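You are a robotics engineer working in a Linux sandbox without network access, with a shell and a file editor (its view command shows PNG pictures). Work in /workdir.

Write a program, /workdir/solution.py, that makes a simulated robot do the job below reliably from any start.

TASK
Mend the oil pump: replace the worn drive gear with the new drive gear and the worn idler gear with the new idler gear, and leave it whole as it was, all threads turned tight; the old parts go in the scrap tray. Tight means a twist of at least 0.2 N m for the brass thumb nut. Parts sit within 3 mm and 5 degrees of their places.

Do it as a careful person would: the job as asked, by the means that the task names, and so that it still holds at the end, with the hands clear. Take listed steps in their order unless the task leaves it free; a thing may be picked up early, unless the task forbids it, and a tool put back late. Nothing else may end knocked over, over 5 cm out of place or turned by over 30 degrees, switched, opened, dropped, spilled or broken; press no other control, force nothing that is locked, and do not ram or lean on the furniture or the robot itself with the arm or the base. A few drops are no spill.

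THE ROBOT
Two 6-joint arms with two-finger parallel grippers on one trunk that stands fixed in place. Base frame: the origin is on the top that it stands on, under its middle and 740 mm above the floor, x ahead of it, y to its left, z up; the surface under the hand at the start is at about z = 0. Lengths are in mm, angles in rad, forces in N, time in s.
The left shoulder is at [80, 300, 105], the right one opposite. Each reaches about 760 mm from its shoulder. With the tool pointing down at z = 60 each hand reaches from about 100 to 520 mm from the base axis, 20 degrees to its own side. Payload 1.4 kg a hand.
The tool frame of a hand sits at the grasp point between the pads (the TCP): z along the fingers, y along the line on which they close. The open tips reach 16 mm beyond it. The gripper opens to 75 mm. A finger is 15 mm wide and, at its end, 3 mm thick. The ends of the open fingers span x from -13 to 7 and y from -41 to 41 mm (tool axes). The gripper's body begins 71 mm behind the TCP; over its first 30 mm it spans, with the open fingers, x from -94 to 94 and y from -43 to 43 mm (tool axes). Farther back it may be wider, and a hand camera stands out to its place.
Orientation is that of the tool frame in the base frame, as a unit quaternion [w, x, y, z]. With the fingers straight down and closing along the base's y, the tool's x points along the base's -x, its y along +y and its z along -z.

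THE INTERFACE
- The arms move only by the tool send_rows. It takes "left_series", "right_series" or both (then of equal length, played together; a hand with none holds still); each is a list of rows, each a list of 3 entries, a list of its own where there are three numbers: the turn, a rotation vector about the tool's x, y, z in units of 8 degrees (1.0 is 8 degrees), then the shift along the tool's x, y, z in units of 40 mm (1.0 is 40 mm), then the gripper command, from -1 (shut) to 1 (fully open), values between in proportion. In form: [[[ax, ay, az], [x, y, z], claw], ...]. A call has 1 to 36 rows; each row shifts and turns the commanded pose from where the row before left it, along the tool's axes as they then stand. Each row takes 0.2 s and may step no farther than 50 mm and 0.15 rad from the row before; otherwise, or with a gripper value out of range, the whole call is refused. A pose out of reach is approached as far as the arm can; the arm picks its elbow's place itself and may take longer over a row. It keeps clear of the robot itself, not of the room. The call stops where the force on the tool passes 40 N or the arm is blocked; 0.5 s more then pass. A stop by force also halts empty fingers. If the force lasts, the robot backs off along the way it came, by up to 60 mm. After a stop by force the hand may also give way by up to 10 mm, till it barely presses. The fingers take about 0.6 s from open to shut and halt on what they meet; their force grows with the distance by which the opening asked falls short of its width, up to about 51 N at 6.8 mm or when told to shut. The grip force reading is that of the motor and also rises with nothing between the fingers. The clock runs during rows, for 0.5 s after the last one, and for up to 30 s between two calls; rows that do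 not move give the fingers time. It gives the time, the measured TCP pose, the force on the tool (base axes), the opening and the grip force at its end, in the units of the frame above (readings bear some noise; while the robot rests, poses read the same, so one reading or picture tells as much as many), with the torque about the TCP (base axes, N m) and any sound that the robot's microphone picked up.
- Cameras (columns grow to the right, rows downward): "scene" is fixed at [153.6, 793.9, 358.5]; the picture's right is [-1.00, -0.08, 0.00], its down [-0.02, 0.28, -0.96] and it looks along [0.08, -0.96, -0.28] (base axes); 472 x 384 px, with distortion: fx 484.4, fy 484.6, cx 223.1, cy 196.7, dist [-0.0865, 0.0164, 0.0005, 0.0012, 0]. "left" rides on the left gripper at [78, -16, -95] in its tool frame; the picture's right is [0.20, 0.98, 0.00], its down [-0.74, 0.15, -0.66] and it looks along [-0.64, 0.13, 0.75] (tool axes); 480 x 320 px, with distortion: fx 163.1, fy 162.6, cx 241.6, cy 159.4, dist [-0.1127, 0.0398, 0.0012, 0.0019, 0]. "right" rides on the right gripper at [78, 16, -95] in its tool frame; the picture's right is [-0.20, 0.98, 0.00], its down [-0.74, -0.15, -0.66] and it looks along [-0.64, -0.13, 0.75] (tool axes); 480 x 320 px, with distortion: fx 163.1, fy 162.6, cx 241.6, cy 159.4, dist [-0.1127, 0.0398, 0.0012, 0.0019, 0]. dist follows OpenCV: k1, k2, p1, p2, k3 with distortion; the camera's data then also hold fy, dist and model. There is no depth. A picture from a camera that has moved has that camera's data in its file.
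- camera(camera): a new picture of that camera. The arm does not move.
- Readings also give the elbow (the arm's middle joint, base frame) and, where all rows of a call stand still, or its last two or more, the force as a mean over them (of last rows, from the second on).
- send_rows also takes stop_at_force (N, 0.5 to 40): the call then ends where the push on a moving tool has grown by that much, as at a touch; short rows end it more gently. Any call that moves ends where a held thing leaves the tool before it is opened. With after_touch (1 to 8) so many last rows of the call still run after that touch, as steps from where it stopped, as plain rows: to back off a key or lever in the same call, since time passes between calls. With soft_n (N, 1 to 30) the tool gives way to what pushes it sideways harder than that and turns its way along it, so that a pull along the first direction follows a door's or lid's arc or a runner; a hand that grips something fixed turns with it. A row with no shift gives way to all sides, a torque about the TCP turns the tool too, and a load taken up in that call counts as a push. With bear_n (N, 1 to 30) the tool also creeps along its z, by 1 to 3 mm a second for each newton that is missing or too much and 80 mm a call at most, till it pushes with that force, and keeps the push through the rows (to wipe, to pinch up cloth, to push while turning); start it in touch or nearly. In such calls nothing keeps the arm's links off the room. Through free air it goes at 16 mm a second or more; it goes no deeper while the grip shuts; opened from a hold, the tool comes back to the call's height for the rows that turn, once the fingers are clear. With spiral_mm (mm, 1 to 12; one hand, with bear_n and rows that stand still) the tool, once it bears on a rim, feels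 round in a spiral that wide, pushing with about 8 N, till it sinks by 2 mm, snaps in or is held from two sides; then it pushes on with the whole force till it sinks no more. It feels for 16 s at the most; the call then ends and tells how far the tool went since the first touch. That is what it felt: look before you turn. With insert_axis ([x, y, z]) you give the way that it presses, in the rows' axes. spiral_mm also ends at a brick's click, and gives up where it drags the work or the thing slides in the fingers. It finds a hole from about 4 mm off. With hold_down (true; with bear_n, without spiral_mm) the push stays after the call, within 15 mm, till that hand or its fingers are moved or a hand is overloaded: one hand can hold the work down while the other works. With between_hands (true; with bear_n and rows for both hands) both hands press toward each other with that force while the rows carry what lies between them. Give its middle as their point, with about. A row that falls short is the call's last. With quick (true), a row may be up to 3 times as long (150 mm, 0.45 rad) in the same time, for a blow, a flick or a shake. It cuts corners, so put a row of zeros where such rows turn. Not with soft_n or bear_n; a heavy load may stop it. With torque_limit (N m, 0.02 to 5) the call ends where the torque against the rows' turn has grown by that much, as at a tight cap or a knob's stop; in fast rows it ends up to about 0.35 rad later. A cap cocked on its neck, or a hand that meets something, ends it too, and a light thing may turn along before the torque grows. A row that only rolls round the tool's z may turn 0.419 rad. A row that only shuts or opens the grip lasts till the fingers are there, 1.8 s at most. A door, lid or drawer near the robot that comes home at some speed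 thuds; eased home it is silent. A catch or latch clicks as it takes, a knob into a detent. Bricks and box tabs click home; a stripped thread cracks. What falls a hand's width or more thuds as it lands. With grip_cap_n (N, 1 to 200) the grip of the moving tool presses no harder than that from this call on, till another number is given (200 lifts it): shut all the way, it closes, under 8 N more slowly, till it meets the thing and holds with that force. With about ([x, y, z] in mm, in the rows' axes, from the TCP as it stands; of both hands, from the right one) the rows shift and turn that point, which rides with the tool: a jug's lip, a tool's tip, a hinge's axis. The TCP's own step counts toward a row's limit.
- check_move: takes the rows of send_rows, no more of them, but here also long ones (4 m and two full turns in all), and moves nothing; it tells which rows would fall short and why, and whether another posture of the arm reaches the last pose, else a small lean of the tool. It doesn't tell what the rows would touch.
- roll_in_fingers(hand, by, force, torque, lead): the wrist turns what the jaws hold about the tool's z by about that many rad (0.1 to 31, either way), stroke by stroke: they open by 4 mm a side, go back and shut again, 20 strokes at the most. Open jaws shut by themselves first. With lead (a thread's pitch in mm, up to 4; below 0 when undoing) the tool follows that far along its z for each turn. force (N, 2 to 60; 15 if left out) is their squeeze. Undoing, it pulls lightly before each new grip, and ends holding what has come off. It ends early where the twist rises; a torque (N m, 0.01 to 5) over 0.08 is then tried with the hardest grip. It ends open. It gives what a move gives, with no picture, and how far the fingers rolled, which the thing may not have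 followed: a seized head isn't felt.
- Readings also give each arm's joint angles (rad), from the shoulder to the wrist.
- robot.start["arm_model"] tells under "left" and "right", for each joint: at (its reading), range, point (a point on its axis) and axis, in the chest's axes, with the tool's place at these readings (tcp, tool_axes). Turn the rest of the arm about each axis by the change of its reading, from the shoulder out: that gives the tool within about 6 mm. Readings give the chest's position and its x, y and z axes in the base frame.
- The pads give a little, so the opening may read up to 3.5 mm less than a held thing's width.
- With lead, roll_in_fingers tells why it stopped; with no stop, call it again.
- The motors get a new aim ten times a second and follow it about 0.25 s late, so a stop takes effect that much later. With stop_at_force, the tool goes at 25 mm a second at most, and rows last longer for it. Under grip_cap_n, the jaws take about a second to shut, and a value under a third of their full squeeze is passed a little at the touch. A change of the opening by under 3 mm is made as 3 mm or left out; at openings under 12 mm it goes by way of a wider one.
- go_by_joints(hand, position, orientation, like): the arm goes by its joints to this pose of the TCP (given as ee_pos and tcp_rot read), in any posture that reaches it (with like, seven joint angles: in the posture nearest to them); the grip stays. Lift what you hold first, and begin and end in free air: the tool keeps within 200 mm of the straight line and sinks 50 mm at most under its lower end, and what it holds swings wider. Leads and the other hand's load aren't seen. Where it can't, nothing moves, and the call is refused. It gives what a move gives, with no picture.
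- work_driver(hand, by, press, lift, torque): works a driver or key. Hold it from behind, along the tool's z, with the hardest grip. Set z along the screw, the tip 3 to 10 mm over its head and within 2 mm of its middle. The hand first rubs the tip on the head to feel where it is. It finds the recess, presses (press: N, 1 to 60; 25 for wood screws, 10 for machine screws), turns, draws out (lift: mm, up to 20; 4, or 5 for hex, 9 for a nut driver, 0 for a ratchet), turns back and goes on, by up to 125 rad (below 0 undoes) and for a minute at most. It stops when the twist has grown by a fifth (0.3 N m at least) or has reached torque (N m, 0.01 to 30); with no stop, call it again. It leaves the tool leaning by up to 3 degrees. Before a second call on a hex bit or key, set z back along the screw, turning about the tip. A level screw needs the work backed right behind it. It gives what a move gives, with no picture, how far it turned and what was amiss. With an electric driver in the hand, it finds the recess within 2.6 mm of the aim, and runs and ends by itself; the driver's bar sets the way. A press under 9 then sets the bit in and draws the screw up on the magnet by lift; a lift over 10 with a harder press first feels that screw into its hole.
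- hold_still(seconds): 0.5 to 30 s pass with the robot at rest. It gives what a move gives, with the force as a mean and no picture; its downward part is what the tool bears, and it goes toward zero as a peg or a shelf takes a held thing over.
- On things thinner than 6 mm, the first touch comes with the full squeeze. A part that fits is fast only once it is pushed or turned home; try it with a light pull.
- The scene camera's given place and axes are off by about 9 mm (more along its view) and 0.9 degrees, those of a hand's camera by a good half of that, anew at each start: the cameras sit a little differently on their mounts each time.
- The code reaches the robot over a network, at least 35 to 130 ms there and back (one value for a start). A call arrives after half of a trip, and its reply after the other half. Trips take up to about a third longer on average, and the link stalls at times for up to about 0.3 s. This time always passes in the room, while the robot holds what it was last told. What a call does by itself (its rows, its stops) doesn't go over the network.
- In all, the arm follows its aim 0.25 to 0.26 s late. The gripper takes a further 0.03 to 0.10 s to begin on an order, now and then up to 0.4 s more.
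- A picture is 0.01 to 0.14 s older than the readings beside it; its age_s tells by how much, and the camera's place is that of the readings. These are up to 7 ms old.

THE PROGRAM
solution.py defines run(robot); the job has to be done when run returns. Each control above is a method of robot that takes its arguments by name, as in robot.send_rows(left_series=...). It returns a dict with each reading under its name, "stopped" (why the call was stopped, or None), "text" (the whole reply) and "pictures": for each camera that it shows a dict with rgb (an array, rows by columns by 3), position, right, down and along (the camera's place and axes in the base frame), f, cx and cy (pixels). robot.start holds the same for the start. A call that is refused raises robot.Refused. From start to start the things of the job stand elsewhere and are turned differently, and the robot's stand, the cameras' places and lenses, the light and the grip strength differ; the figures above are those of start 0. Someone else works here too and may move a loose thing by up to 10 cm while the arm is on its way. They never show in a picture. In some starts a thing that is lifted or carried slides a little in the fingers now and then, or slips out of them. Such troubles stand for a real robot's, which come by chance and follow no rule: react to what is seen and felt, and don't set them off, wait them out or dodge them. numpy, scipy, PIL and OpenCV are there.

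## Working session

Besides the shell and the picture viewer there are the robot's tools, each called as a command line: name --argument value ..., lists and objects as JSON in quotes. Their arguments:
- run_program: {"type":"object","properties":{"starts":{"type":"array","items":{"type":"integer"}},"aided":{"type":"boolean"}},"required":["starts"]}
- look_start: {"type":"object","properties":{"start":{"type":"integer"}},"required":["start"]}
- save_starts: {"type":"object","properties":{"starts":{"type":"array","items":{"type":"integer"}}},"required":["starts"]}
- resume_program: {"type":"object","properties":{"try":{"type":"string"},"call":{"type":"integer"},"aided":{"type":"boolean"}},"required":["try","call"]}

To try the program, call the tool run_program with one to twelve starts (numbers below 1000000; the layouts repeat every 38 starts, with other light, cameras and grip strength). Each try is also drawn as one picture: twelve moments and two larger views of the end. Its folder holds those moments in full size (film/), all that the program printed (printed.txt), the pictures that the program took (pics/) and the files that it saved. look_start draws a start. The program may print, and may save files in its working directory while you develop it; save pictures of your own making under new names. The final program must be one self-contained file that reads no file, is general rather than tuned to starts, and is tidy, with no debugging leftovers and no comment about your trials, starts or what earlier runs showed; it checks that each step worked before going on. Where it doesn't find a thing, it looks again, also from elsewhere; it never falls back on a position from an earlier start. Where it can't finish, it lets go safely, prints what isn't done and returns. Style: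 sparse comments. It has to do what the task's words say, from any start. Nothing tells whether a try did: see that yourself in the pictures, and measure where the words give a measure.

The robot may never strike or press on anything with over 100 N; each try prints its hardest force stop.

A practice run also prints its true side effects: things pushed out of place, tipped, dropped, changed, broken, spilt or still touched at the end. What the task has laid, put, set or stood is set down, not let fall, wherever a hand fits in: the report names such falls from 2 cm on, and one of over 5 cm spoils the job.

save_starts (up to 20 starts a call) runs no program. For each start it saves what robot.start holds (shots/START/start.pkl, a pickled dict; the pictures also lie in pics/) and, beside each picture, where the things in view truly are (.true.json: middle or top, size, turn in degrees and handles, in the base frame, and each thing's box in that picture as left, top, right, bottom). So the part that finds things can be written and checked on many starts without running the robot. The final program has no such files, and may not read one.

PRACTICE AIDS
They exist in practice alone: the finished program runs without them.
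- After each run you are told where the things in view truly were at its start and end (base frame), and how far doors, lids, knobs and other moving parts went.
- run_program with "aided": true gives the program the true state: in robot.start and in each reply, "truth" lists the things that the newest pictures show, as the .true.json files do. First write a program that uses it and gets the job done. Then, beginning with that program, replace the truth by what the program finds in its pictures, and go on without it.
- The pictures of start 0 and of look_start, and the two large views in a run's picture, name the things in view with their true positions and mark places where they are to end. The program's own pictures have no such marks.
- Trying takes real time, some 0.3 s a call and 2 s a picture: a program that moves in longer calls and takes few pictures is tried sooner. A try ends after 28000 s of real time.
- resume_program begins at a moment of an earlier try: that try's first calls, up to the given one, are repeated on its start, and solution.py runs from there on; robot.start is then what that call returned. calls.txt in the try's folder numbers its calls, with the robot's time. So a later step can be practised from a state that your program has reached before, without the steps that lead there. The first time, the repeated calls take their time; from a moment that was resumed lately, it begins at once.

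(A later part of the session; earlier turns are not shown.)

```bash
cd /workdir && cat src/d_arm.py src/e_parts.py
```

```text
# ---------------------------------------------------------------- arms

SIDES = ("left", "right")
JOINTS = [0, 1, 3, 4, 5, 6]
DOWN = np.diag([-1.0, 1.0, -1.0])
OPEN = 75.0


def pointing(place, heading, lean=0.0):
    """A tool pose with the fingers down, the camera looking toward heading, the fingers leaning that way."""
    return frame(place, spin(heading) @ rot([0, -lean, 0]) @ DOWN)


class Chain:
    """An arm's joints."""

    def __init__(self, model, chest):
        self.rest, self.limits = np.array(model["at"])[JOINTS], np.array(model["range"])[JOINTS].T
        self.points, self.axes = np.array(model["point"])[JOINTS] + chest, unit(np.array(model["axis"])[JOINTS])
        u, _, v = np.linalg.svd(np.array(model["tool_axes"]).T)
        self.tool = frame(np.add(model["tcp"], chest), u @ v)
        self.foot = self.points[0] * [1, 1, 0]

    def links(self, q):
        """The tool's pose, and a point on and the direction of each joint's axis."""
        turned, moved, points, axes = np.eye(3), np.zeros(3), np.empty((6, 3)), np.empty((6, 3))
        for i, angle in enumerate(q - self.rest):
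            points[i], axes[i] = turned @ self.points[i] + moved, turned @ self.axes[i]
            turned = turned @ rot(self.axes[i] * angle)
            moved = points[i] - turned @ self.points[i]
        return frame(moved, turned) @ self.tool, points, axes

    def pose(self, q):
        return self.links(q)[0]

    def jacobian(self, q):
        pose, points, axes = self.links(q)
        return pose, np.vstack([np.cross(axes, pose[:3, 3] - points).T, axes.T])

    def seed(self, goal):
        wrist = apply(goal, apply(inv(self.tool), self.points[5])) - self.foot
        tool = self.points[5] - self.foot
        q = np.array([self.rest[0], 0.3, 1.4, 1.3, np.pi / 2, 0.0])
        q[0] += self.axes[0, 2] * wrap(np.arctan2(wrist[1], wrist[0]) - np.arctan2(tool[1], tool[0]))
        pose, _, axes = self.links(q)
        q[5] = axes[5, 2] * wrap(np.arctan2(*goal[1::-1, 1]) - np.arctan2(*pose[1::-1, 1]))
        return q

    def solve(self, goal, q=None, spare=0.005):
        """Joint angles for a pose. At the joints' limits the place is kept and the tool leans."""
        low, high = self.limits[0] + spare, self.limits[1] - spare
        q = (self.seed(goal) if q is None else q).clip(low, high)
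        weights = np.array([1, 1, 1, 20, 20, 20.0])
        for _ in range(40):
            pose, jacobian = self.jacobian(q)
            error, jacobian, free = gap(pose, goal) * weights, jacobian * weights[:, None], np.ones(6, bool)
            for _ in range(3):
                part = jacobian * free
                step = np.linalg.solve(part.T @ part + 0.5 * np.eye(6), part.T @ error)
                stuck = ((q <= low) & (step < 0)) | ((q >= high) & (step > 0))
                if not stuck.any():
                    break
                free &= ~stuck
            size = np.abs(step).max()
            q = (q + step * min(1, 0.3 / max(size, 1e-9))).clip(low, high)
            if size < 1e-4:
                break
        return q


class Shot(Picture):
    """A hand camera's picture. Its pose follows what is known of the arm."""

    def taken(self, arm):
        self.arm, self.q, self.width = arm, arm.q, arm.width
        return self.refresh()

    def refresh(self):
        self.tool = self.arm.pose_at(self.q)
        self.pose = self.tool @ self.arm.mount
        self.hand = [(Finger, self.tool @ at) for at in Finger.poses(self.width)]
        return self


class Arm:
    """Moves one arm by true poses: it allows for the readings' errors and leads the joints over their friction."""

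    DRAG = np.array([9, 4, 19, 27, 23, 21]) * 1e-3
    DRAG_BY_REACH = np.array([0, 7e-5, 0, 0, 0, 0])
    STIFFNESS = 85e3

    def __init__(self, robot, side):
        self.robot, self.side = robot, side
        self.chain = Chain(robot.start["arm_model"][side], np.array(robot.start["chest position"]))
        self.errors = np.zeros(6)
        self.tool_error = np.eye(4)
        self.trim, self.load = np.zeros((2, 6)), 0.0
        self.opening = OPEN
        self.q = self.chain.rest
        self.note(robot.start)
        self.aim = self.origin = self.chain.pose(self.q)
        self.goal = self.q
        self.given_mount = inv(self.aim) @ Picture(robot.start["pictures"][side]).pose
        self.mount = self.given_mount

    def note(self, reply):
        self.reply = reply
        w, x, y, z = reply[self.side + "_tcp_rot"]
        read = frame(reply[self.side + "_ee_pos"], Rotation.from_quat([x, y, z, w]).as_matrix())
        angles = np.array(reply[self.side + "_joint angles"])[JOINTS]
        self.q = (self.chain.solve(read, angles, -0.1) + angles) / 2
        self.width, self.force = reply[self.side + "_width"], np.array(reply[self.side + "_force"])
        self.twist = reply[self.side + "_torque"][2]
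        return reply

    def pose_at(self, q):
        return self.chain.pose(q + self.errors) @ self.tool_error

    @property
    def pose(self):
        return self.pose_at(self.q)

    def solve(self, goal, q=None, spare=0.03):
        """Joint readings for a true pose."""
        q = self.chain.solve(goal @ inv(self.tool_error), None if q is None else q + self.errors, -0.1)
        for _ in range(2):
            read = self.chain.pose(q - self.errors)
            read[:3, 3] += goal[:3, 3] - self.pose_at(q - self.errors)[:3, 3]
            q = self.chain.solve(read, q - self.errors, spare) + self.errors
        return q - self.errors

    def reach(self, points):
        return norm((points - self.chain.foot)[..., :2], axis=-1)

    def bearing(self, point):
        return np.arctan2(*(point - self.chain.foot)[1::-1])

    def sweep(self, start, end, step):
        """Joint readings along a straight line of the joints."""
        distance = norm(gap(self.chain.pose(start), self.chain.pose(end))[:3])
        count = int(max(1.1 * distance / step, np.abs(end - start).max() / min(0.13, step / 120))) + 1
        return list(np.linspace(start, end, count + 1)[1:])

    def line(self, start, end, step):
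        """Joint readings along a straight line of the tool."""
        a, b = self.chain.pose(start)[:3, 3], self.chain.pose(end)[:3, 3]
        count = max(1, int(np.ceil(max(norm(b - a) / step, np.abs(end - start).max() / min(0.13, step / 80)))))
        path = []
        for share in np.arange(1, count) / count:
            q = start + share * (end - start)
            path.append(self.chain.solve(frame(a + share * (b - a), self.chain.pose(q)[:3, :3]), q, 0.02))
        return path + [end]

    def send(self, steps, spare=2, **options):
        """Plays aims (poses) and openings (numbers); spare of them may be out of reach. False if it was stopped."""
        rows, marks, longest = [], [], 3 if options.get("quick") else 1
        for index, aim in enumerate(steps):
            if np.isscalar(aim):
                self.opening, aim = aim, self.aim
            step = gap(self.aim, aim)
            count = int(max(norm(step[:3]) / 49, norm(step[3:]) / 0.147) / longest) + 1
            for _ in range(count):
                shift, turn = step.reshape(2, 3) @ self.aim[:3, :3] / count
                rows.append([(turn / rad(8)).round(6).tolist(), (shift / 40).round(6).tolist(),
                             2 * self.opening / OPEN - 1])
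                marks.append((steps[index + 1:], self.opening))
                self.aim = nudged(self.aim, step / count)
        for first in range(0, len(rows), 36):
            reply = self.note(self.robot.send_rows(**{self.side + "_series": rows[first:first + 36]}, **options))
            short = re.search(r"out of reach\D*(\d+)", reply["text"])
            if reply["stopped"] or short:
                self.aim = self.chain.pose(self.q)
                self.relax()
                self.reply = reply
                if reply["stopped"] or not spare:
                    return False
                rest, self.opening = marks[first + int(short[1]) - 1]
                return bool(rest) and self.send(rest, spare - 1, **options)
        return True

    def aim_for(self, q, way=np.zeros(6)):
        """The aim that brings joints moving that way to rest at q."""
        lever = self.chain.jacobian(q)[1][2]
        lead = way * (self.DRAG + self.DRAG_BY_REACH * np.abs(lever)) + lever * self.load / self.STIFFNESS
        lead += np.select([way < 0, way > 0], self.trim, self.trim.mean(0))
        return self.chain.pose((q + lead).clip(self.chain.limits[0] + 0.004, self.chain.limits[1] - 0.004))

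    def follow(self, path, learn=False, ease=True, **options):
        """Plays joint readings and openings, then eases the aim to where no joint creeps."""
        begin, at, way, steps = self.q, self.q, np.zeros(6), []
        for q in path:
            if np.isscalar(q):
                steps.append(q)
                continue
            moving = np.abs(q - at) > 0.0012
            way, at, self.goal = np.where(moving, np.sign(q - at), way), np.where(moving, q, at), q
            steps.append(self.aim_for(at, way))
        if ease:
            steps += [steps[-1], self.aim_for(self.goal)]
        done = self.send(steps, **options)
        if done and learn:
            far = np.abs(self.q - begin) > 0.02
            self.trim += 0.15 * (self.goal - self.q).clip(-0.006, 0.006) * np.array([way < 0, way > 0]) * far
        return done

    def through(self, poses, step, start=None):
        """Joint readings along straight lines through true poses."""
        path = [self.q if start is None else start]
        for pose in poses:
            near = norm(gap(self.pose_at(path[-1]), pose)[3:]) < 0.8
            path += self.line(path[-1], self.solve(pose, path[-1] if near else None), step)
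        return path[1:]

    def move(self, goal, step=40.0, **options):
        return self.follow(self.through([goal], step), learn=True, **options)

    def press(self, poses, step=2.0, **options):
        """Moves through poses that may lie beyond what the tool touches."""
        return self.follow(self.through(poses, step), ease=False, **options)

    def settle(self, goal, within, point=(0, 0, 0), rise=6.0):
        """Comes down to a pose until a point of the tool is close. Returns the shift that the goal needed."""
        shift = np.zeros(3)
        for attempt in range(5):
            if attempt:
                shift -= 0.7 * miss.clip(-4, 4)
                self.move(shifted(goal, shift + rise * UP), 8)
            self.move(shifted(goal, shift), 5)
            miss = apply(self.pose, point) - apply(goal, point)
            if norm(miss * [1, 1, 0.5]) < within:
                break
        return shift

    def relax(self):
        """Sets the aim anew to where the arm is."""
        for aim in (self.aim_for(self.q), self.chain.pose(self.q)):
            x, y, z, w = Rotation.from_matrix(aim[:3, :3]).as_quat()
            try:
                self.note(self.robot.go_by_joints(hand=self.side, position=aim[:3, 3].tolist(), orientation=[w, x, y, z],
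                                                  like=list(self.reply[self.side + "_joint angles"])))
            except self.robot.Refused:
                continue
            self.aim = aim
            return

    def grip(self, opening, **options):
        return self.send([opening], **options)

    def look(self):
        shot = Shot(self.robot.camera(camera=self.side)["pictures"][self.side])
        self.q = self.chain.solve(shot.pose @ inv(self.given_mount), self.q, -0.1)
        return shot.taken(self)

    def links(self, q, count=6):
        """Balls (centre, radius) round the arm from its foot up to a joint."""
        joints = self.chain.links(q + self.errors)[1][:count]
        return np.vstack([beads(a, b, 45, 45) for a, b in zip([self.chain.foot, *joints], joints)])

    def find_mount(self, openings=(OPEN, 45.0, 20.0)):
        """Finds where the camera truly sits from the fingers in its picture."""
        pictures = []
        for opening in openings:
            self.grip(opening)
            pictures.append((self.look(), self.width))
            pictures[-1][0].pose = self.given_mount
        steps = np.arange(-18, 18.1, 1.5)
        shifts, score = np.array(list(itertools.product(steps, repeat=3))), 0
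        for picture, width in pictures:
            edges = Finger.outline(width, picture.eye)[::4]
            normals, pixels = edges.in_picture(picture)[1], picture.project(edges.points + shifts[:, None])
            light = np.ascontiguousarray(picture.maps[..., 0])
            rise = picture.read(pixels + 2 * normals, light) - picture.read(pixels - 2 * normals, light)
            score += rise.clip(-0.2, 0.4).mean(1)
        views = [(p, lambda pose, p=p, w=w: Finger.outline(w, apply(inv(pose), p.eye))) for p, w in pictures]
        fit = fit_edges(frame(shifts[score.argmax()]), views, spread_of(6, 0.5))
        self.mount = inv(fit.pose) @ self.given_mount
        return fit.support


class Survey:
    """A Kalman filter for the pump's place and both arms' reading errors, fed by fits of the pump.

    Each arm has lasting joint errors, a tool error, and joint errors that hold only near one posture.
    """

    LOCAL = np.array([2.5, 2, 2, 2.5, 2.5, 2.5]) * 1e-3

    def __init__(self, arms, pump, doubt=25.0):
        self.arms = arms
        self.first = {arm: 3 + 18 * i for i, arm in enumerate(arms)}
        self.postures = {arm: arm.q for arm in arms}
        self.state = np.r_[pump[:2, 3], yaw_of(pump), np.zeros(36)]
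        one = np.r_[np.full(6, 0.025), 1.0, 1.0, 1.5, 0.005, 0.01, 0.005, self.LOCAL]
        self.spread = np.diag(np.r_[doubt, doubt, doubt / 200, one, one] ** 2)

    @property
    def pose(self):
        return upright([*self.state[:2], 0], self.state[2])

    def publish(self):
        for arm, i in self.first.items():
            arm.errors = self.state[i:i + 6] + self.state[i + 12:i + 18]
            arm.tool_error = nudged(np.eye(4), self.state[i + 6:i + 12])

    def age(self, arm, q):
        keep = np.exp(-0.02 - norm(q - self.postures[arm]) / 0.7)
        self.postures[arm] = q
        local = np.arange(12, 18) + self.first[arm]
        self.state[local] *= keep
        self.spread[local] *= keep
        self.spread[:, local] *= keep
        self.spread[local, local] += (1 - keep ** 2) * self.LOCAL ** 2
        self.publish()

    def slopes(self, shot):
        """How the pump's apparent pose changes with the state."""
        pose, jacobian = shot.arm.chain.jacobian(shot.q + shot.arm.errors)
        carry = -np.eye(6)
        carry[:3, 3:] = cross_matrix(self.pose[:3, 3] - pose[:3, 3])
        slopes, i = np.zeros((6, len(self.state))), self.first[shot.arm]
        slopes[:, i:i + 18] = carry @ np.c_[jacobian, np.kron(np.eye(2), pose[:3, :3]), jacobian]
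        slopes[[0, 1, 5], [0, 1, 2]] = 1
        return slopes

    def sight(self, shot, parts, others=(), least=0.5):
        """Fits the pump in a shot and learns from it. Returns the share of its edges that were found."""
        self.age(shot.arm, shot.q)
        slopes = self.slopes(shot.refresh())
        expected = slopes @ self.spread @ slopes.T
        doubt, view = np.sqrt(expected.diagonal()[:3].max()), view_of(shot, parts, others)
        guess, reaches = self.pose, (5, 4, 3, 2, 1.5, 1.5)
        if doubt > 2.5:
            guess, reaches = slide(guess, view, min(3 * doubt, 45)), (8, 7, 6) + reaches
        fit = fit_edges(guess, [view], 4 * expected + spread_of(2, 0.5), reaches)
        if fit.count < 80:
            return 0.0
        if fit.support > least:
            gain = self.spread @ slopes.T @ inv(expected + inv(fit.information + inv(spread_of(50, 20))))
            self.state += gain @ gap(self.pose, fit.pose)
            self.spread -= gain @ slopes @ self.spread
            self.spread = (self.spread + self.spread.T) / 2
            self.publish()
            shot.refresh()
        return fit.support


# ---------------------------------------------------------------- the pump's parts

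STUDS = (62.0, -62.0)
BORES = {"drive": 16.0, "idler": -16.0}
LENGTHS = {"drive": 68.0, "idler": 49.0}
GEAR_SEAT, DECK, NUT_SEAT, STUD_TOP = 35.0, 69.0, 87.2, 97.0
STUB, GEAR_FACE, TOOTH, PITCH = 10.0, 33.7, np.pi / 5, 1.25
BODY = hull(*(disc(27, 0, y) for y in BORES.values()), *(disc(12, 0, y) for y in STUDS))
BOLTS = [(x, y) for x in (-38.55, 38.55) for y in (-83.35, 83.35)]


def pocket_rim(y):
    edges = rim(disc(19.15, 0, y), DECK, DARK_IN, 1.5)
    return edges[edges.points[:, 1] / y > 0.03]


def teeth():
    flank = np.array([[12.05, 2.5], [15.5, 2.0], [18.8, 0.75]])
    tooth = np.vstack([flank * [1, -1], flank[::-1]])
    return Shape([(np.vstack([tooth @ spin(k * TOOTH)[:2, :2].T for k in range(10)]), STUB, GEAR_FACE, ANY)], spacing=1.2)


def shaft(length):
    return Shape([(disc(5.5), 0, STUB, ANY), (disc(5.5), GEAR_FACE, length - 0.7, ANY)], spacing=1.2)


PLATE = Shape([(box(-49.5, 49.5, -94.05, 94.05), 1.3, 7.9, YELLOW_IN)] + [(disc(5.5, *at), 8, 13, None) for at in BOLTS],
              [rim(box(-47.6, -37.05, -35.3, 35.3), 8.1, YELLOW_OUT)]
              + [rim(disc(7.47, *at), 9.15, YELLOW_OUT, 1.5) for at in BOLTS], spacing=2.5)
HOUSING = Shape([(BODY, 8, DECK, None), (box(-50, 0, -10, 10), 20, 44, None), (box(0, 80, -6, 6), 15, 44, None),
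                 (disc(24, 75), 10, 16, None)] + [(disc(4, 0, y), DECK, STUD_TOP, None) for y in STUDS],
                [rim(BODY, DECK)] + [pocket_rim(y) for y in BORES.values()],
                [(disc(19.2, 0, y), GEAR_SEAT + STUB) for y in BORES.values()])
PUMP = [(PLATE, np.eye(4)), (HOUSING, np.eye(4))]
COVER = [(Shape([(BODY, 0, 10.2, ANY)] + [(disc(12.4, 0, y), 10.2, 18.2, ANY) for y in BORES.values()]
                + [(disc(10.5, 0, y), 10.2, 18.2, ANY) for y in STUDS],
                [rim(disc(7.1, 0, BORES["idler"]), 18.5, YELLOW_IN, 1), rim(disc(6.1, 0, BORES["drive"]), 18.2, ANY, 1)]
                + [rim(disc(4.45, 0, y), 18.2, ANY, 1) for y in STUDS], spacing=2.0), np.eye(4))]
NUT = [(Shape([(disc(13.55), 6.45, 16, BRASS)], [rim(disc(4), z, DARK_IN, 1) for z in (-0.1, 16)], spacing=1.2),
        np.eye(4)), (Shape([(disc(8), 0, 6.45, ANY)], spacing=1.2), np.eye(4))]
GEARS = {kind: [(teeth(), np.eye(4)), (shaft(length), np.eye(4))] for kind, length in LENGTHS.items()}


def placed(parts, pose):
    return [(shape, pose @ inner) for shape, inner in parts]


CLOSED = PUMP + placed(COVER, frame([0, 0, DECK]))
CLOSED += [part for y in STUDS for part in placed(NUT, frame([0, y, NUT_SEAT]))]
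TRAY = [(Shape([(box(-75, 75, -65, 65), 0, 30, RED_IN)], holes=[(box(-70, 70, -60, 60), 4)], spacing=3.0), np.eye(4))]
LEAFLET = [(Shape([(np.array([[22, 0], [205, 0], [150, 270], [137, 270], [22, 43.0]]), -220, 220, None)]),
            frame(axes=rot([np.pi / 2, 0, 0])))]
POLE = [(Shape([(disc(54, -2), 0, 45, None), (disc(42, -2), 45, 80, None), (disc(30, -15), 80, 130, None),
                (disc(25, -40), 130, 250, None)]), np.eye(4))]
STAND = np.vstack([beads([-20, 0, 100], [-150, 0, 520], 42, 42)]
                  + [beads([60, side * 210, 0], [60, side * 390, 0], 52, 52) for side in (1, -1)])
PINCH = np.array([-1.0, 0.0, 7.0])

# height: over the foot, where the pads' point PINCH is put
Hold = namedtuple("Hold", "height width opening")
BY_RIM, BY_SIDES = Hold(12.5, 27.0, 43.0), Hold(11.5, 54.0, OPEN)
BY_SHAFT, BY_TEETH = Hold(45.7, 11.0, 27.0), Hold(22.0, 37.0, 53.0)

# roll: about the axis of a thing that lies on its side; rise: by so much the grip is shallower
Grasp = namedtuple("Grasp", "arm turn lean hold roll rise", defaults=(0.0, 0.0))

# like: the least likeness at which it counts as seen; tilts: those at which it is looked for, first and then;
# stages: tilts at which it is set down on its way to upright; perches: where it can stand in the pump (y, z)
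Kind = namedtuple("Kind", "parts holds weight like tilts stages perches")
ANY_TILT = range(15, 166, 15)
IN_POCKETS = list(itertools.product(BORES.values(), (GEAR_SEAT, DECK - STUB)))
ON_STUD = list(itertools.product(STUDS, (NUT_SEAT, 92, STUD_TOP)))
ON_STUDS = [(0, z) for z in (DECK, 78, 88, STUD_TOP)]
KINDS = {"nut": Kind(NUT, [BY_RIM], 0.6, 0.48, ((0, 180), ANY_TILT), (0, 22, 95, 105, 180), ON_STUD),
         "cover": Kind(COVER, [BY_SIDES], 2.0, 0.3, ((0,), (20, 40, 180)), (0,), ON_STUDS),
         "drive": Kind(GEARS["drive"], [BY_SHAFT, BY_TEETH], 1.7, 0.19, ((0,), (*ANY_TILT, 180)), (0, 88, 120), IN_POCKETS),
         "idler": Kind(GEARS["idler"], [BY_SHAFT, BY_TEETH], 1.6, 0.19, ((0,), (*ANY_TILT, 180)), (0, 88, 120), IN_POCKETS),
         "tray": Kind(TRAY, [], 0.0, 0.45, (), (), [])}


class Thing:
    """A loose thing. Its pose is that of its foot and rides on an anchor (pump, tray or arm), if it has one."""

    def __init__(self, name, kind, hue, seat=None):
        self.name, self.kind, self.hue, self.seat = name, kind, hue, seat
        vars(self).update(KINDS[kind]._asdict())
        self.cloud = np.vstack([shape.cloud for shape, _ in self.parts])
        self.dots = np.c_[self.cloud, np.zeros(len(self.cloud))]
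        self.middle = np.array([0, 0, 22.0 if kind in GEARS else 10.0])
        self.phases = [upright([0, 0, 0], k * TOOTH / 3) for k in ((0, 1, -1) if kind in GEARS else [0])]
        self.anchor, self.local, self.lost = None, np.eye(4), True
        self.hold = None
        self.misses, self.failed, self.signs = [], [], np.zeros((2, 2))

    @property
    def pose(self):
        return self.local if self.anchor is None else self.anchor.pose @ self.local

    @property
    def place(self):
        return apply(self.pose, self.middle)

    @property
    def top(self):
        return apply(self.pose, self.cloud)[:, 2].max()

    @property
    def shapes(self):
        return placed(self.parts, self.pose)

    @property
    def tilted(self):
        return self.pose[2, 2] < 0.95

    def set(self, pose, anchor=None):
        self.anchor, self.lost = anchor, False
        self.local = pose if anchor is None else inv(anchor.pose) @ pose

    def lose(self):
        self.set(self.pose)
        self.lost = True

    def overturned(self, pose):
        """The pose with the first part (teeth or rim) in the same place and the shaft the other way round."""
        body = self.parts[0][0]
        return pose @ frame((body.low[2] + body.high[2]) * UP, rot([np.pi, 0, 0]))

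    def floor(self, pose):
        return apply(pose, self.cloud)[:, 2].min()

    def resting(self, place, axes):
        """The pose with these axes in which the middle is over a place and the lowest point level with it."""
        return frame([*(place[:2] - axes[:2] @ self.middle), place[2] - self.floor(frame(axes=axes))], axes)

    def lies(self, pose):
        return abs(pose[2, 2]) < 0.95 and self.kind != "cover"

    def turns(self, pose):
        return (0.0, np.pi) if self.lies(pose) or self.kind == "cover" else np.arange(16) * np.pi / 8

    def tool(self, grasp, pose=None, back=0.0):
        """The tool's pose for a grasp, or drawn back from it. For a lying thing, turn and lean count toward its foot."""
        pose, (_, turn, lean, hold, roll, rise) = self.pose if pose is None else pose, grasp
        if self.kind == "cover":
            tool = pose @ pointing(hold.height * UP, turn + np.pi / 2, lean)
        elif self.lies(pose):
            tool = pointing(apply(pose, hold.height * UP), turn + np.arctan2(*-pose[1::-1, 2]), lean * np.cos(turn))
        else:
            tool = pointing(apply(pose, hold.height * UP), turn, lean)
        tool = nudged(tool, np.r_[0, 0, 0, roll * pose[:3, 2]]) @ frame(-PINCH)
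        rise += max(self.floor(pose) + 2.5 - apply(tool, Finger.TIP)[:, 2].min(), 0)
        up = unit(UP - tool[2, 1] * tool[:3, 1])
        return shifted(tool, rise * up + back * unit(up - tool[:3, 2]))
```

```bash
cd /workdir && cat src/f_search.py src/g_shop.py
```

```text
# ---------------------------------------------------------------- finding things on the bench

CELL = 4.0
BENCH = grid(np.arange(-80, 620, CELL), np.arange(-600, 601, CELL), [0])[:, :, 0]


def from_above(shots, z, measure, screens=()):
    """A measure of each shot over the bench's cells at a height; NaN where the shot doesn't show the cell."""
    layers, points = [], BENCH + np.multiply.outer(z, UP)
    for shot in shots:
        pixels = shot.project(points)
        shown = shot.shows(pixels, 5) & (shot.read(pixels, shot.free) > 0.9) & (norm(BENCH - shot.eye, axis=2) < 560)
        for screen in screens:
            shown[shown] = ~hidden(points[shown], shot.eye, *screen)
        layers.append(np.where(shown, shot.read(pixels, measure(shot).astype(np.float32)), np.nan))
    return np.array(layers)


def apart(place):
    return norm((BENCH - place)[..., :2], axis=2)


def peaks(score, count, distance):
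    """The highest cells, some distance apart."""
    score, found = score.copy(), []
    for _ in range(count):
        cell = np.unravel_index(score.argmax(), score.shape)
        found.append(cell)
        score[apart(BENCH[cell]) < distance] = score.min()
    return found


def matches(share, pattern, yaws):
    """Poses at which a pattern (a function of x and y in its own frame) fits a map of the bench, best first."""
    steps, scores = np.arange(-280, 281, CELL), []
    for yaw in yaws:
        kernel = pattern(*np.moveaxis(grid(steps, steps) @ spin(yaw)[:2, :2], 2, 0))
        scores.append(cv2.filter2D(share, -1, kernel / (kernel > 0).sum(), borderType=cv2.BORDER_CONSTANT))
    best, turn = np.max(scores, 0), np.argmax(scores, 0)
    return [upright(BENCH[cell], yaws[turn[cell]]) for cell in peaks(best, 3, 60) if best[cell] > 0.08]


def slabs(shots, z, colour, length, width):
    """Likely poses of a coloured rectangle."""

    def pattern(x, y):
        outside = np.maximum(np.abs(x) - length / 2, np.abs(y) - width / 2)
        return (outside < 0) - 0.7 * (np.abs(outside - 16) < 12)

    layers = from_above(shots, z, colour)
    return matches(np.nansum(layers, 0) / (np.isfinite(layers).sum(0) + 1), pattern, rad(np.arange(-90, 90, 6)))


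def tint(shot, channel, least):
    """Where a shot is that much more yellow (1) or red (2) than its middling colour."""
    values = shot.maps[..., channel]
    return ((values - np.median(values) - least) / 0.15 + 0.5).clip(0, 1)


def yellow(shot):
    return tint(shot, 1, 0.5) * (1 - tint(shot, 2, 0.75))


def red(shot):
    return tint(shot, 2, 0.8)


def rusty(shot):
    return tint(shot, 2, 0.17) * (1 - tint(shot, 1, 0.75)) * (1 - red(shot))


def grey(shot):
    return 1 - colour(shot)


def texture(shot):
    light = shot.maps[..., 0]
    detail = np.abs(cv2.GaussianBlur(light, (0, 0), 0.8) - cv2.GaussianBlur(light, (0, 0), 2.0))
    detail = cv2.GaussianBlur(detail, (0, 0), 3.0)
    return ((detail - np.percentile(detail, 20)) / 0.04).clip(0, 1)


def colour(shot):
    tints = cv2.GaussianBlur(shot.maps[..., 1:], (0, 0), 1.0)
    return (norm(tints - np.median(tints, (0, 1)), axis=2) / 0.4 - 0.3).clip(0, 1)


def in_all(*sources):
    """The least that any shot shows of a measure at each cell, so that what only hides the cell drops out."""
    return np.fmin.reduce(from_above(*sources))


def footprint(shapes, margin=0.0):
    """The bench's cells under shapes."""
    mask = np.zeros(BENCH.shape[:2], np.uint8)
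    for shape, pose in shapes:
        for side, *ends in shape.solids:
            cells = (apply(pose, np.vstack([side.points + z * UP for z in ends])) - BENCH[0, 0])[:, 1::-1] / CELL
            cv2.fillConvexPoly(mask, hull(cells).round().astype(np.int32), 1)
    return room_round(mask > 0) <= margin


def room_round(taken):
    return CELL * cv2.distanceTransform((~taken).astype(np.uint8), cv2.DIST_L2, 5).clip(0, 1000)


def blobs(share, radius):
    steps = np.arange(-30, 31) * CELL
    kernel = norm(grid(steps, steps), axis=2) <= radius
    return cv2.filter2D(np.nan_to_num(share), -1, kernel / kernel.sum())


def find_leaflet(shots):
    """The pose of the middle of the leaflet's front foot, x pointing behind it."""

    def pattern(x, y):
        outside = np.maximum(-x, np.abs(y) - 212)
        return ((outside < 0) - 2.0 * (outside > 0) * (outside < 36)) * (x < 90)

    share = np.nan_to_num(3 * in_all(shots, 0, texture)).clip(0, 1) * (BENCH[..., 0] > 130)
    return matches(share, pattern, rad(np.arange(-45, 46, 3)))[:1]


def survey_pump(arms, shots):
    """Finds the pump in the shots and learns the arms' errors from it."""

    def attempt(pose):
        survey = Survey(arms, pose)
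        survey.publish()
        size = [len(view_of(shot.refresh(), CLOSED)[1](pose)) / norm(shot.eye - pose[:3, 3]) for shot in shots]
        return survey, sum(max(survey.sight(shots[i], CLOSED) - 0.45, 0) for i in np.argsort(size)[::-1])

    for pose in slabs(shots, 8, yellow, 99, 188):
        tries = [attempt(pose @ upright([0, 0, 0], turn)) for turn in (0, np.pi)]
        survey, score = max(tries, key=lambda pair: pair[1])
        if score > 0.4:
            survey.publish()
            for shot in shots:
                shot.refresh()
            return survey
    return None


def fit_resting(pose, view, doubt):
    """Fits a thing that rests on something level, its place known to about doubt."""
    tipped, turn = abs(pose[2, 2]) < 0.997, min(1.5 * doubt, 5)
    spread = spread_of([doubt, doubt, min(doubt, 3)], [0.5 + 1.5 * tipped, 0.5 + 1.5 * tipped, turn])
    spread[3:, 3:] += tipped * np.outer(pose[:3, 2], pose[:3, 2]) * rad(turn) ** 2
    if doubt > 3:
        pose = slide(pose, view, 2.5 * doubt)
    return fit_edges(pose, [view], spread, (3, 2.5, 2, 1.5, 1.5))


def attitudes(thing, tilts):
    """Axes that a thing may have at these tilts, some degrees apart."""
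    spins = {"nut": [0.0], "cover": rad(np.arange(0, 360, 12))}.get(thing.kind, np.arange(3) * TOOTH / 3)
    for tilt in rad(tilts):
        count = max(round((16 if thing.kind == "cover" else 26) * np.sin(tilt)), 1)
        for yaw, own in itertools.product(np.arange(count) * 2 * np.pi / count, spins):
            yield spin(yaw) @ rot([0, tilt, 0]) @ spin(own)


def heat(picture, edges, span):
    """The likeness of edges for each shift by up to span pixels, spread a little to allow for the camera's error."""
    if len(edges) < 10:
        return np.zeros((1, 1), np.float32)
    pixels, normals = edges.in_picture(picture)
    corner = pixels.round().min(0)
    columns, rows = (pixels.round() - corner).astype(int).T
    pattern = np.zeros((rows.max() + 1, columns.max() + 1, 2), np.float32)
    pattern[rows, columns] = doubled(normals) / max(len(edges), 40)
    patch = cv2.warpAffine(picture.grain, np.c_[np.eye(2), span - corner], np.add(pattern.shape[1::-1], 2 * span))
    result = cv2.matchTemplate(patch, pattern, cv2.TM_CCORR)
    for loss in (0.0, 0.01, 0.01, 0.02, 0.02, 0.02, 0.02, 0.02):
        result = np.maximum(result, cv2.dilate(result, None) - loss)
    return result


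def fit_in_all(pose, views):
    """Fits one attitude to several views, each of which may show the place a little differently. A pose for each."""
    poses = [slide(pose, view, 8) for view in views]
    for turn, reaches in ((6, (3, 2.5)), (4, (2.5, 2)), (2, (2, 1.5)), (0.1, (1.5,))):
        spread = spread_of(2.5, turn)
        fits = [fit_edges(pose, [view], spread, reaches) for pose, view in zip(poses, views)]
        weights = [inv(inv(fit.information + inv(spread))[3:, 3:]) for fit in fits]
        mean = np.linalg.solve(sum(weights), sum(w @ gap(poses[0], fit.pose)[3:] for w, fit in zip(weights, fits)))
        poses = [frame(fit.pose[:3, 3], rot(mean) @ poses[0][:3, :3]) for fit in fits]
    return poses


def joint_likeness(poses, views):
    split = norm(np.ptp([pose[:2, 3] for pose in poses], axis=0))
    return np.mean(list(map(likeness, poses, views))) - 0.01 * max(split - 14, 0)


def recognise(thing, place, shots, others, tilts, rivals):
    """The poses, one for each shot, at which a thing resting near a place, clear of rivals, explains the shots best."""
    parts, depth = placed(thing.parts, frame(-thing.middle)), 28 if place[2] > 20 else 4
    offsets = grid(np.arange(-26, 27, 2), np.arange(-26, 27, 2), np.arange(-depth, depth + 1, 4)).reshape(-1, 3)
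    shifts = [shot.project(place + 15 * UP + offsets) - shot.project(place + 15 * UP) for shot in shots]
    odds = -0.004 * norm(offsets[:, :2], axis=1) - sum(norm((place + offsets - at)[:, :2], axis=1) < 22 for at in rivals)
    tries = []
    for axes in attitudes(thing, tilts):
        pose = thing.resting(place, axes) @ frame(thing.middle)
        score = odds + sum(shot.read(shift + 45, heat(shot, view_of(shot, parts)[1](pose).moved(pose), 45))
                           for shot, shift in zip(shots, shifts))
        tries.append((score.max(), shifted(pose, offsets[score.argmax()])))
    views = [view_of(shot, parts, others) for shot in shots]
    fits = [fit_in_all(guess, views) for _, guess in sorted(tries, key=lambda pair: -pair[0])[:8]]
    return [pose @ frame(-thing.middle) for pose in max(fits, key=lambda poses: joint_likeness(poses, views))]


SHAFT_SIGN = {"drive": 0.5, "idler": 0.2}  # as much as the shaft of a lying gear shows in three shots


def shaft_signs(thing, pose, shot, others):
    """How much a shot speaks for each kind alike (rows), as it is or overturned (columns)."""
    signs = np.zeros((2, 2))
    for j, at in enumerate((pose, thing.overturned(pose))):
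        if thing.kind == "nut":
            view = view_of(shot, NUT, others)
            at = fit_edges(at, [view], spread_of(2.5, 2), (3, 2, 1.5, 1.5)).pose
            signs[:, j] = likeness(at, view) * (1 - 0.1 * at[2, 2])  # brass on brass shows poorly
        for i, parts in enumerate(GEARS.values() if thing.kind in GEARS else ()):
            edges = view_of(shot, parts[1:], others + placed(parts[:1], pose))[1](at).moved(at)
            if len(edges):
                signs[i, j] = (agreement(shot, *edges.in_picture(shot)) - 0.25).sum() / 100
    return signs


def speak_against(signs, margin):
    return signs[:, 1].max() > signs[:, 0].max() + margin


def judge(thing, poses, shots, others):
    """How sure it is that the shots show a thing at these poses: (likeness to spare, thing, pose, shaft signs)."""
    signs = sum(shaft_signs(thing, pose, shot, others) for pose, shot in zip(poses, shots))
    if speak_against(signs, 0.1):
        poses, signs = list(map(thing.overturned, poses)), signs[:, ::-1]
    own = signs[int(thing.kind == "idler"), 0]
    doubt = min(signs.max() - own, 0.1)
    if abs(poses[0][2, 2]) < 0.99:
        doubt += 0.05 if thing.kind == "nut" else 0.1
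        doubt += 0.12 * np.clip(1 - own / SHAFT_SIGN[thing.kind], 0, 1) if thing.kind in GEARS else 0
    core = np.c_[disc(9)[::4], np.full(12, thing.middle[2])]
    hue = np.mean([shot.read(shot.project(apply(pose, core)), thing.hue(shot)) for pose, shot in zip(poses, shots)])
    doubt += 0.5 * max(0.7 - hue, 0)
    like = joint_likeness(poses, [view_of(shot, thing.parts, others) for shot in shots])
    return like - thing.like - 0.02 - doubt, thing, poses[-1], signs


# ---------------------------------------------------------------- the workplace, and moving about in it

VANTAGES = [(215, 305, -60), (230, 300, 0), (230, 245, 55), (230, 170, 100), (190, 110, 150), (260, 90, 25)]


class Workplace:
    """Knows where things are, and takes the hands from place to place without touching them."""

    def __init__(self, robot):
        self.robot = robot
        self.arms = [Arm(robot, side) for side in SIDES]
        self.survey, self.fixtures = None, list(POLE)
        self.plain = self.busy = None
        self.tray = Thing("scrap tray", "tray", red)
        self.things, self.active = [self.tray], None

    def held_by(self, arm):
        return next((thing for thing in self.things if thing.anchor is arm), None)

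    def shapes(self, *but):
        """Everything that is known, as (shape, pose)."""
        loose = [shape for thing in self.things if thing not in but and not thing.lost for shape in thing.shapes]
        return self.fixtures + loose + (placed(PUMP, self.survey.pose) if self.survey and "pump" not in but else [])

    def other(self, arm):
        return self.arms[1 - self.arms.index(arm)]

    def room(self, arm, q, balls, shapes):
        """The least distance from balls that ride on the tool to shapes, the bench and the robot itself."""
        true, read = carried(arm.pose_at(q), balls), carried(arm.chain.pose(q), balls)
        least = min((true[:, 2] - true[:, 3]).min(), clearance(true, shapes))
        other = self.other(arm)
        for body, near in ((arm.links(q - arm.errors, 3) + [0, 0, 0, 14], read[balls[:, 3] < 40]),
                           (np.vstack([other.links(self.home(other)) + [0, 0, 0, 25], STAND]), read[balls[:, 3] > 4])):
            least = min(least, (cdist(near[:, :3], body[:, :3]) - near[:, 3:] - body[:, 3]).min())
        return least

    def cost(self, arm, poses, opening, shapes):
        """How awkward tool poses are for an arm; endless where it can't take them or would touch something."""
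        costs, q = [], None
        for pose in poses:
            q = arm.solve(pose, q)
            miss = gap(arm.pose_at(q), pose)
            if norm(miss[:3]) > 1.5 or norm(miss[3:]) > 0.015 or q[2] < 0.5:
                return np.inf
            room = self.room(arm, q, hand_balls(opening), shapes)
            if room < 1:
                return np.inf
            spare, reach = np.abs(q - arm.chain.limits).min(), arm.reach(pose[:3, 3]) / 400
            costs.append(12 / (room + 3) + 0.04 / spare + 0.1 * q[5] ** 2 + max(reach ** 2, reach ** 5))
        return np.mean(costs)

    @lru_cache
    def home(self, arm):
        outward = np.sign(arm.chain.foot[1]) * rad(45)
        return arm.solve(pointing(arm.chain.foot + spin(outward) @ [180, 0, 170], outward))

    def use(self, arm):
        """Sends the other arm out of this one's way."""
        if self.active is not None and self.active is not arm:
            self.cross(self.active, self.home(self.active))
        self.active = arm

    def travel(self, arm, goal):
        end = arm.solve(goal)
        if norm(gap(arm.pose_at(end), goal) / np.repeat([25, 0.6], 3)) > 1:
            raise Trouble(f"out of the {arm.side} arm's reach")
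        self.use(arm)
        self.cross(arm, end)

    def cross(self, arm, end):
        """Goes up, across and down to joint readings, high enough to clear things that may have been moved."""
        held = self.held_by(arm)
        balls, shapes = hand_balls(round(arm.width)), self.shapes(held)
        if held:
            balls = np.vstack([balls, carried(held.local, held.dots)])

        def shunted(q, floor, reach):
            if reach is None:
                return np.r_[self.home(arm)[:5], q[5]]
            pose = arm.pose_at(q)
            out = (pose[:3, 3] - arm.chain.foot) * [1, 1, 0]
            by = UP * max(floor - carried(pose, balls)[:, 2].min(), 0) - unit(out) * max(norm(out) - reach, 0)
            return arm.solve(shifted(pose, by), q)

        def route(floor, reach):
            corners = [shunted(arm.q, floor, np.inf), shunted(arm.q, floor, reach),
                       shunted(end, floor, reach), shunted(end, floor, np.inf)]
            path = [q for a, b in zip(corners, corners[1:]) for q in arm.sweep(a, b, 15)]
            return min(self.room(arm, q, balls, shapes) for q in path), corners

        step = gap(arm.pose, arm.pose_at(end))
        floors = ([0] if norm(step[:2]) < 30 and norm(step[3:]) < 0.3 else []) + [85, 105, 125, 145]
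        best = -np.inf, None
        for reach, floor in itertools.product((np.inf, 320, 240, None), floors):
            best = max(best, route(floor, reach), key=by_score)
            if best[0] > 15:
                break
        room, corners = best
        if room < np.clip(self.room(arm, arm.q, balls, shapes) - 2, -12, 0):
            raise Trouble("no free way for the " + arm.side + " hand")
        legs = [arm.sweep(a, b, 40) for a, b in zip(corners, corners[1:]) if np.abs(a - b).max() > 0.002]
        path = sum(legs, corners[:1])
        if held:
            path = self.lowered(arm, path, end, balls, shapes)
        path = arm.line(arm.q, path[0], 25) + path + path[-1:] + arm.line(path[-1], end, 25)
        self.must(arm, arm.follow(path, learn=True))

    def lowered(self, arm, path, end, balls, shapes):
        """The same way across, as low as there is room for, so that what slips out doesn't fall far."""
        loose = [thing for thing in self.things if thing.anchor not in (arm, self.survey)]
        poses, drops, order = [arm.pose_at(q) for q in path], np.zeros(len(path)), np.arange(len(path))
        for i, pose in enumerate(poses):
            tops = [thing.top for thing in loose if norm((thing.place - pose[:3, 3])[:2]) < 140]
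            for drop in np.arange(10, carried(pose, balls)[:, 2].min() - max([28, *tops]) - 14, 10):
                if self.room(arm, arm.solve(shifted(pose, -drop * UP), path[i]), balls, shapes) < 22:
                    break
                drops[i] = drop
        for i, q in ((0, arm.q), (-1, end)):
            drops[i] = min(drops[i], poses[i][2, 3] - arm.pose_at(q)[2, 3])
        drops = (drops + 24 * np.abs(order - order[:, None])).min(1)
        return [arm.solve(shifted(pose, -drop * UP), q) for pose, drop, q in zip(poses, drops, path)]

    def must(self, arm, done):
        """Goes on only if a move was done and what the hand held is still in it."""
        thing, why = self.held_by(arm), arm.reply["stopped"]
        if thing and why:
            arm.grip(0.0)
        if thing and arm.width < thing.hold.width - 6:
            thing.lose()
            arm.load = 0.0
            raise Trouble(f"the {thing.name} slipped out")
        if not done:
            raise Trouble(f"the {arm.side} arm was stopped: {why or 'out of reach'}")

    def shoot(self, arm):
        """A shot that also knows where the robot hides the bench."""
        shot = arm.look()
        balls = [carried(each.pose, hand_balls(round(each.width))) for each in self.arms]
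        shot.free = shot.uncovered(np.vstack(balls + [each.links(each.q) for each in self.arms]))
        return shot

    def look_round(self, aside=0.0):
        """Shots of the whole bench by both hands."""
        shots = []
        for arm in self.arms:
            self.use(arm)
            side = np.sign(arm.chain.foot[1])
            arm.grip(OPEN)
            for x, y, heading in VANTAGES:
                with suppress(Trouble):
                    self.travel(arm, pointing([x, side * y, 160], -side * (rad(heading) - aside), -0.1))
                    shots.append(self.shoot(arm))
        return shots

    def screened(self, points, camera):
        """The share of the points that the pump hides from a camera."""
        return hidden(points, camera[:3, 3], HOUSING, self.survey.pose).mean()

    def look_at(self, point, count, height=110, aside=0.0):
        """Shots from several sides of what rests at a point."""
        options, shapes, height = [], self.shapes(), max(height, point[2] + 80)
        stands = [(-70, 0, -0.1), (-30, 0, 0), (10, 0, 0), (30, 25, 0), (50, 0, 0.25), (110, 15, 0.2), (170, 25, 0.2)]
        for arm, (back, z, lean), turn in itertools.product(self.arms, stands, np.arange(-1.6, 1.7, 0.4)):
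            heading = arm.bearing(point) + turn + aside / 2
            pose = pointing(point * [1, 1, 0] + spin(heading) @ [-back, 0, height + z], heading, lean)
            cost = self.cost(arm, [pose, shifted(pose, -12 * UP)], OPEN, shapes)
            if cost < np.inf:
                camera, round_it = pose @ arm.mount, point + np.c_[disc(16)[::6], np.full(8, 22)]
                sight = camera[:3, 3] - point
                cost += norm(sight) / 60 + 4 * self.screened(round_it, camera) + 6 * max(unit(sight)[2] - 0.8, 0)
                options.append([cost + 0.3 * (arm is not self.active), arm, unit(sight), pose])
        shots = []
        while options and len(shots) < count:
            _, arm, sight, pose = options.pop(np.argmin([option[0] for option in options]))
            with suppress(Trouble):
                self.travel(arm, pose)
                arm.grip(OPEN)
                shots.append(self.shoot(arm))
            for option in options:
                option[0] += 3 * max(1 - norm(option[2] - sight) / 0.6, 0) + 2 * (option[1] is not arm)
        return shots

    def known(self, shapes):
        """The bench's cells under the robot and these shapes."""
        bases = (np.abs(BENCH[..., 0] - 60) < 50) & (np.abs(np.abs(BENCH[..., 1]) - 300) < 115)
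        return bases | footprint(shapes, 5)

    def deck(self):
        """The bench's cells under the pump's housing."""
        return footprint(placed(COVER, self.survey.pose), 6)

    def levels(self):
        """The height of what a thing would rest on at each cell."""
        tray = footprint([] if self.tray.lost else self.tray.shapes)
        covered = any(thing.kind == "cover" and thing.anchor is self.survey for thing in self.things)
        return np.select([self.deck(), footprint(placed(PUMP[:1], self.survey.pose)), tray], [DECK + 14 * covered, 8, 4])

    def on_pump(self, thing):
        """Whether a thing is on the pump's housing or hard by it."""
        return (footprint(thing.shapes, 8) & self.deck()).any()

    def spots(self, thing, arms):
        """Free places on the bench for a thing that suit these arms, best first."""
        space = room_round(~self.plain | self.known(self.shapes(thing)))
        radius = 50 if thing.kind == "cover" else 18
        reach = np.array([arm.reach(BENCH) for arm in arms])
        score = (space - radius).clip(None, 45) - 0.13 * apart(self.survey.pose[:3, 3])
        score -= 0.4 * (np.abs(reach - 260) - 50).clip(0).sum(0) + 0.6 * (130 - BENCH[..., 0]).clip(0)
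        score -= 1000 * (space < min(radius + 12, 40))
        return [BENCH[cell] for cell in peaks(score, 8, 30) if score[cell] > -500], space
```

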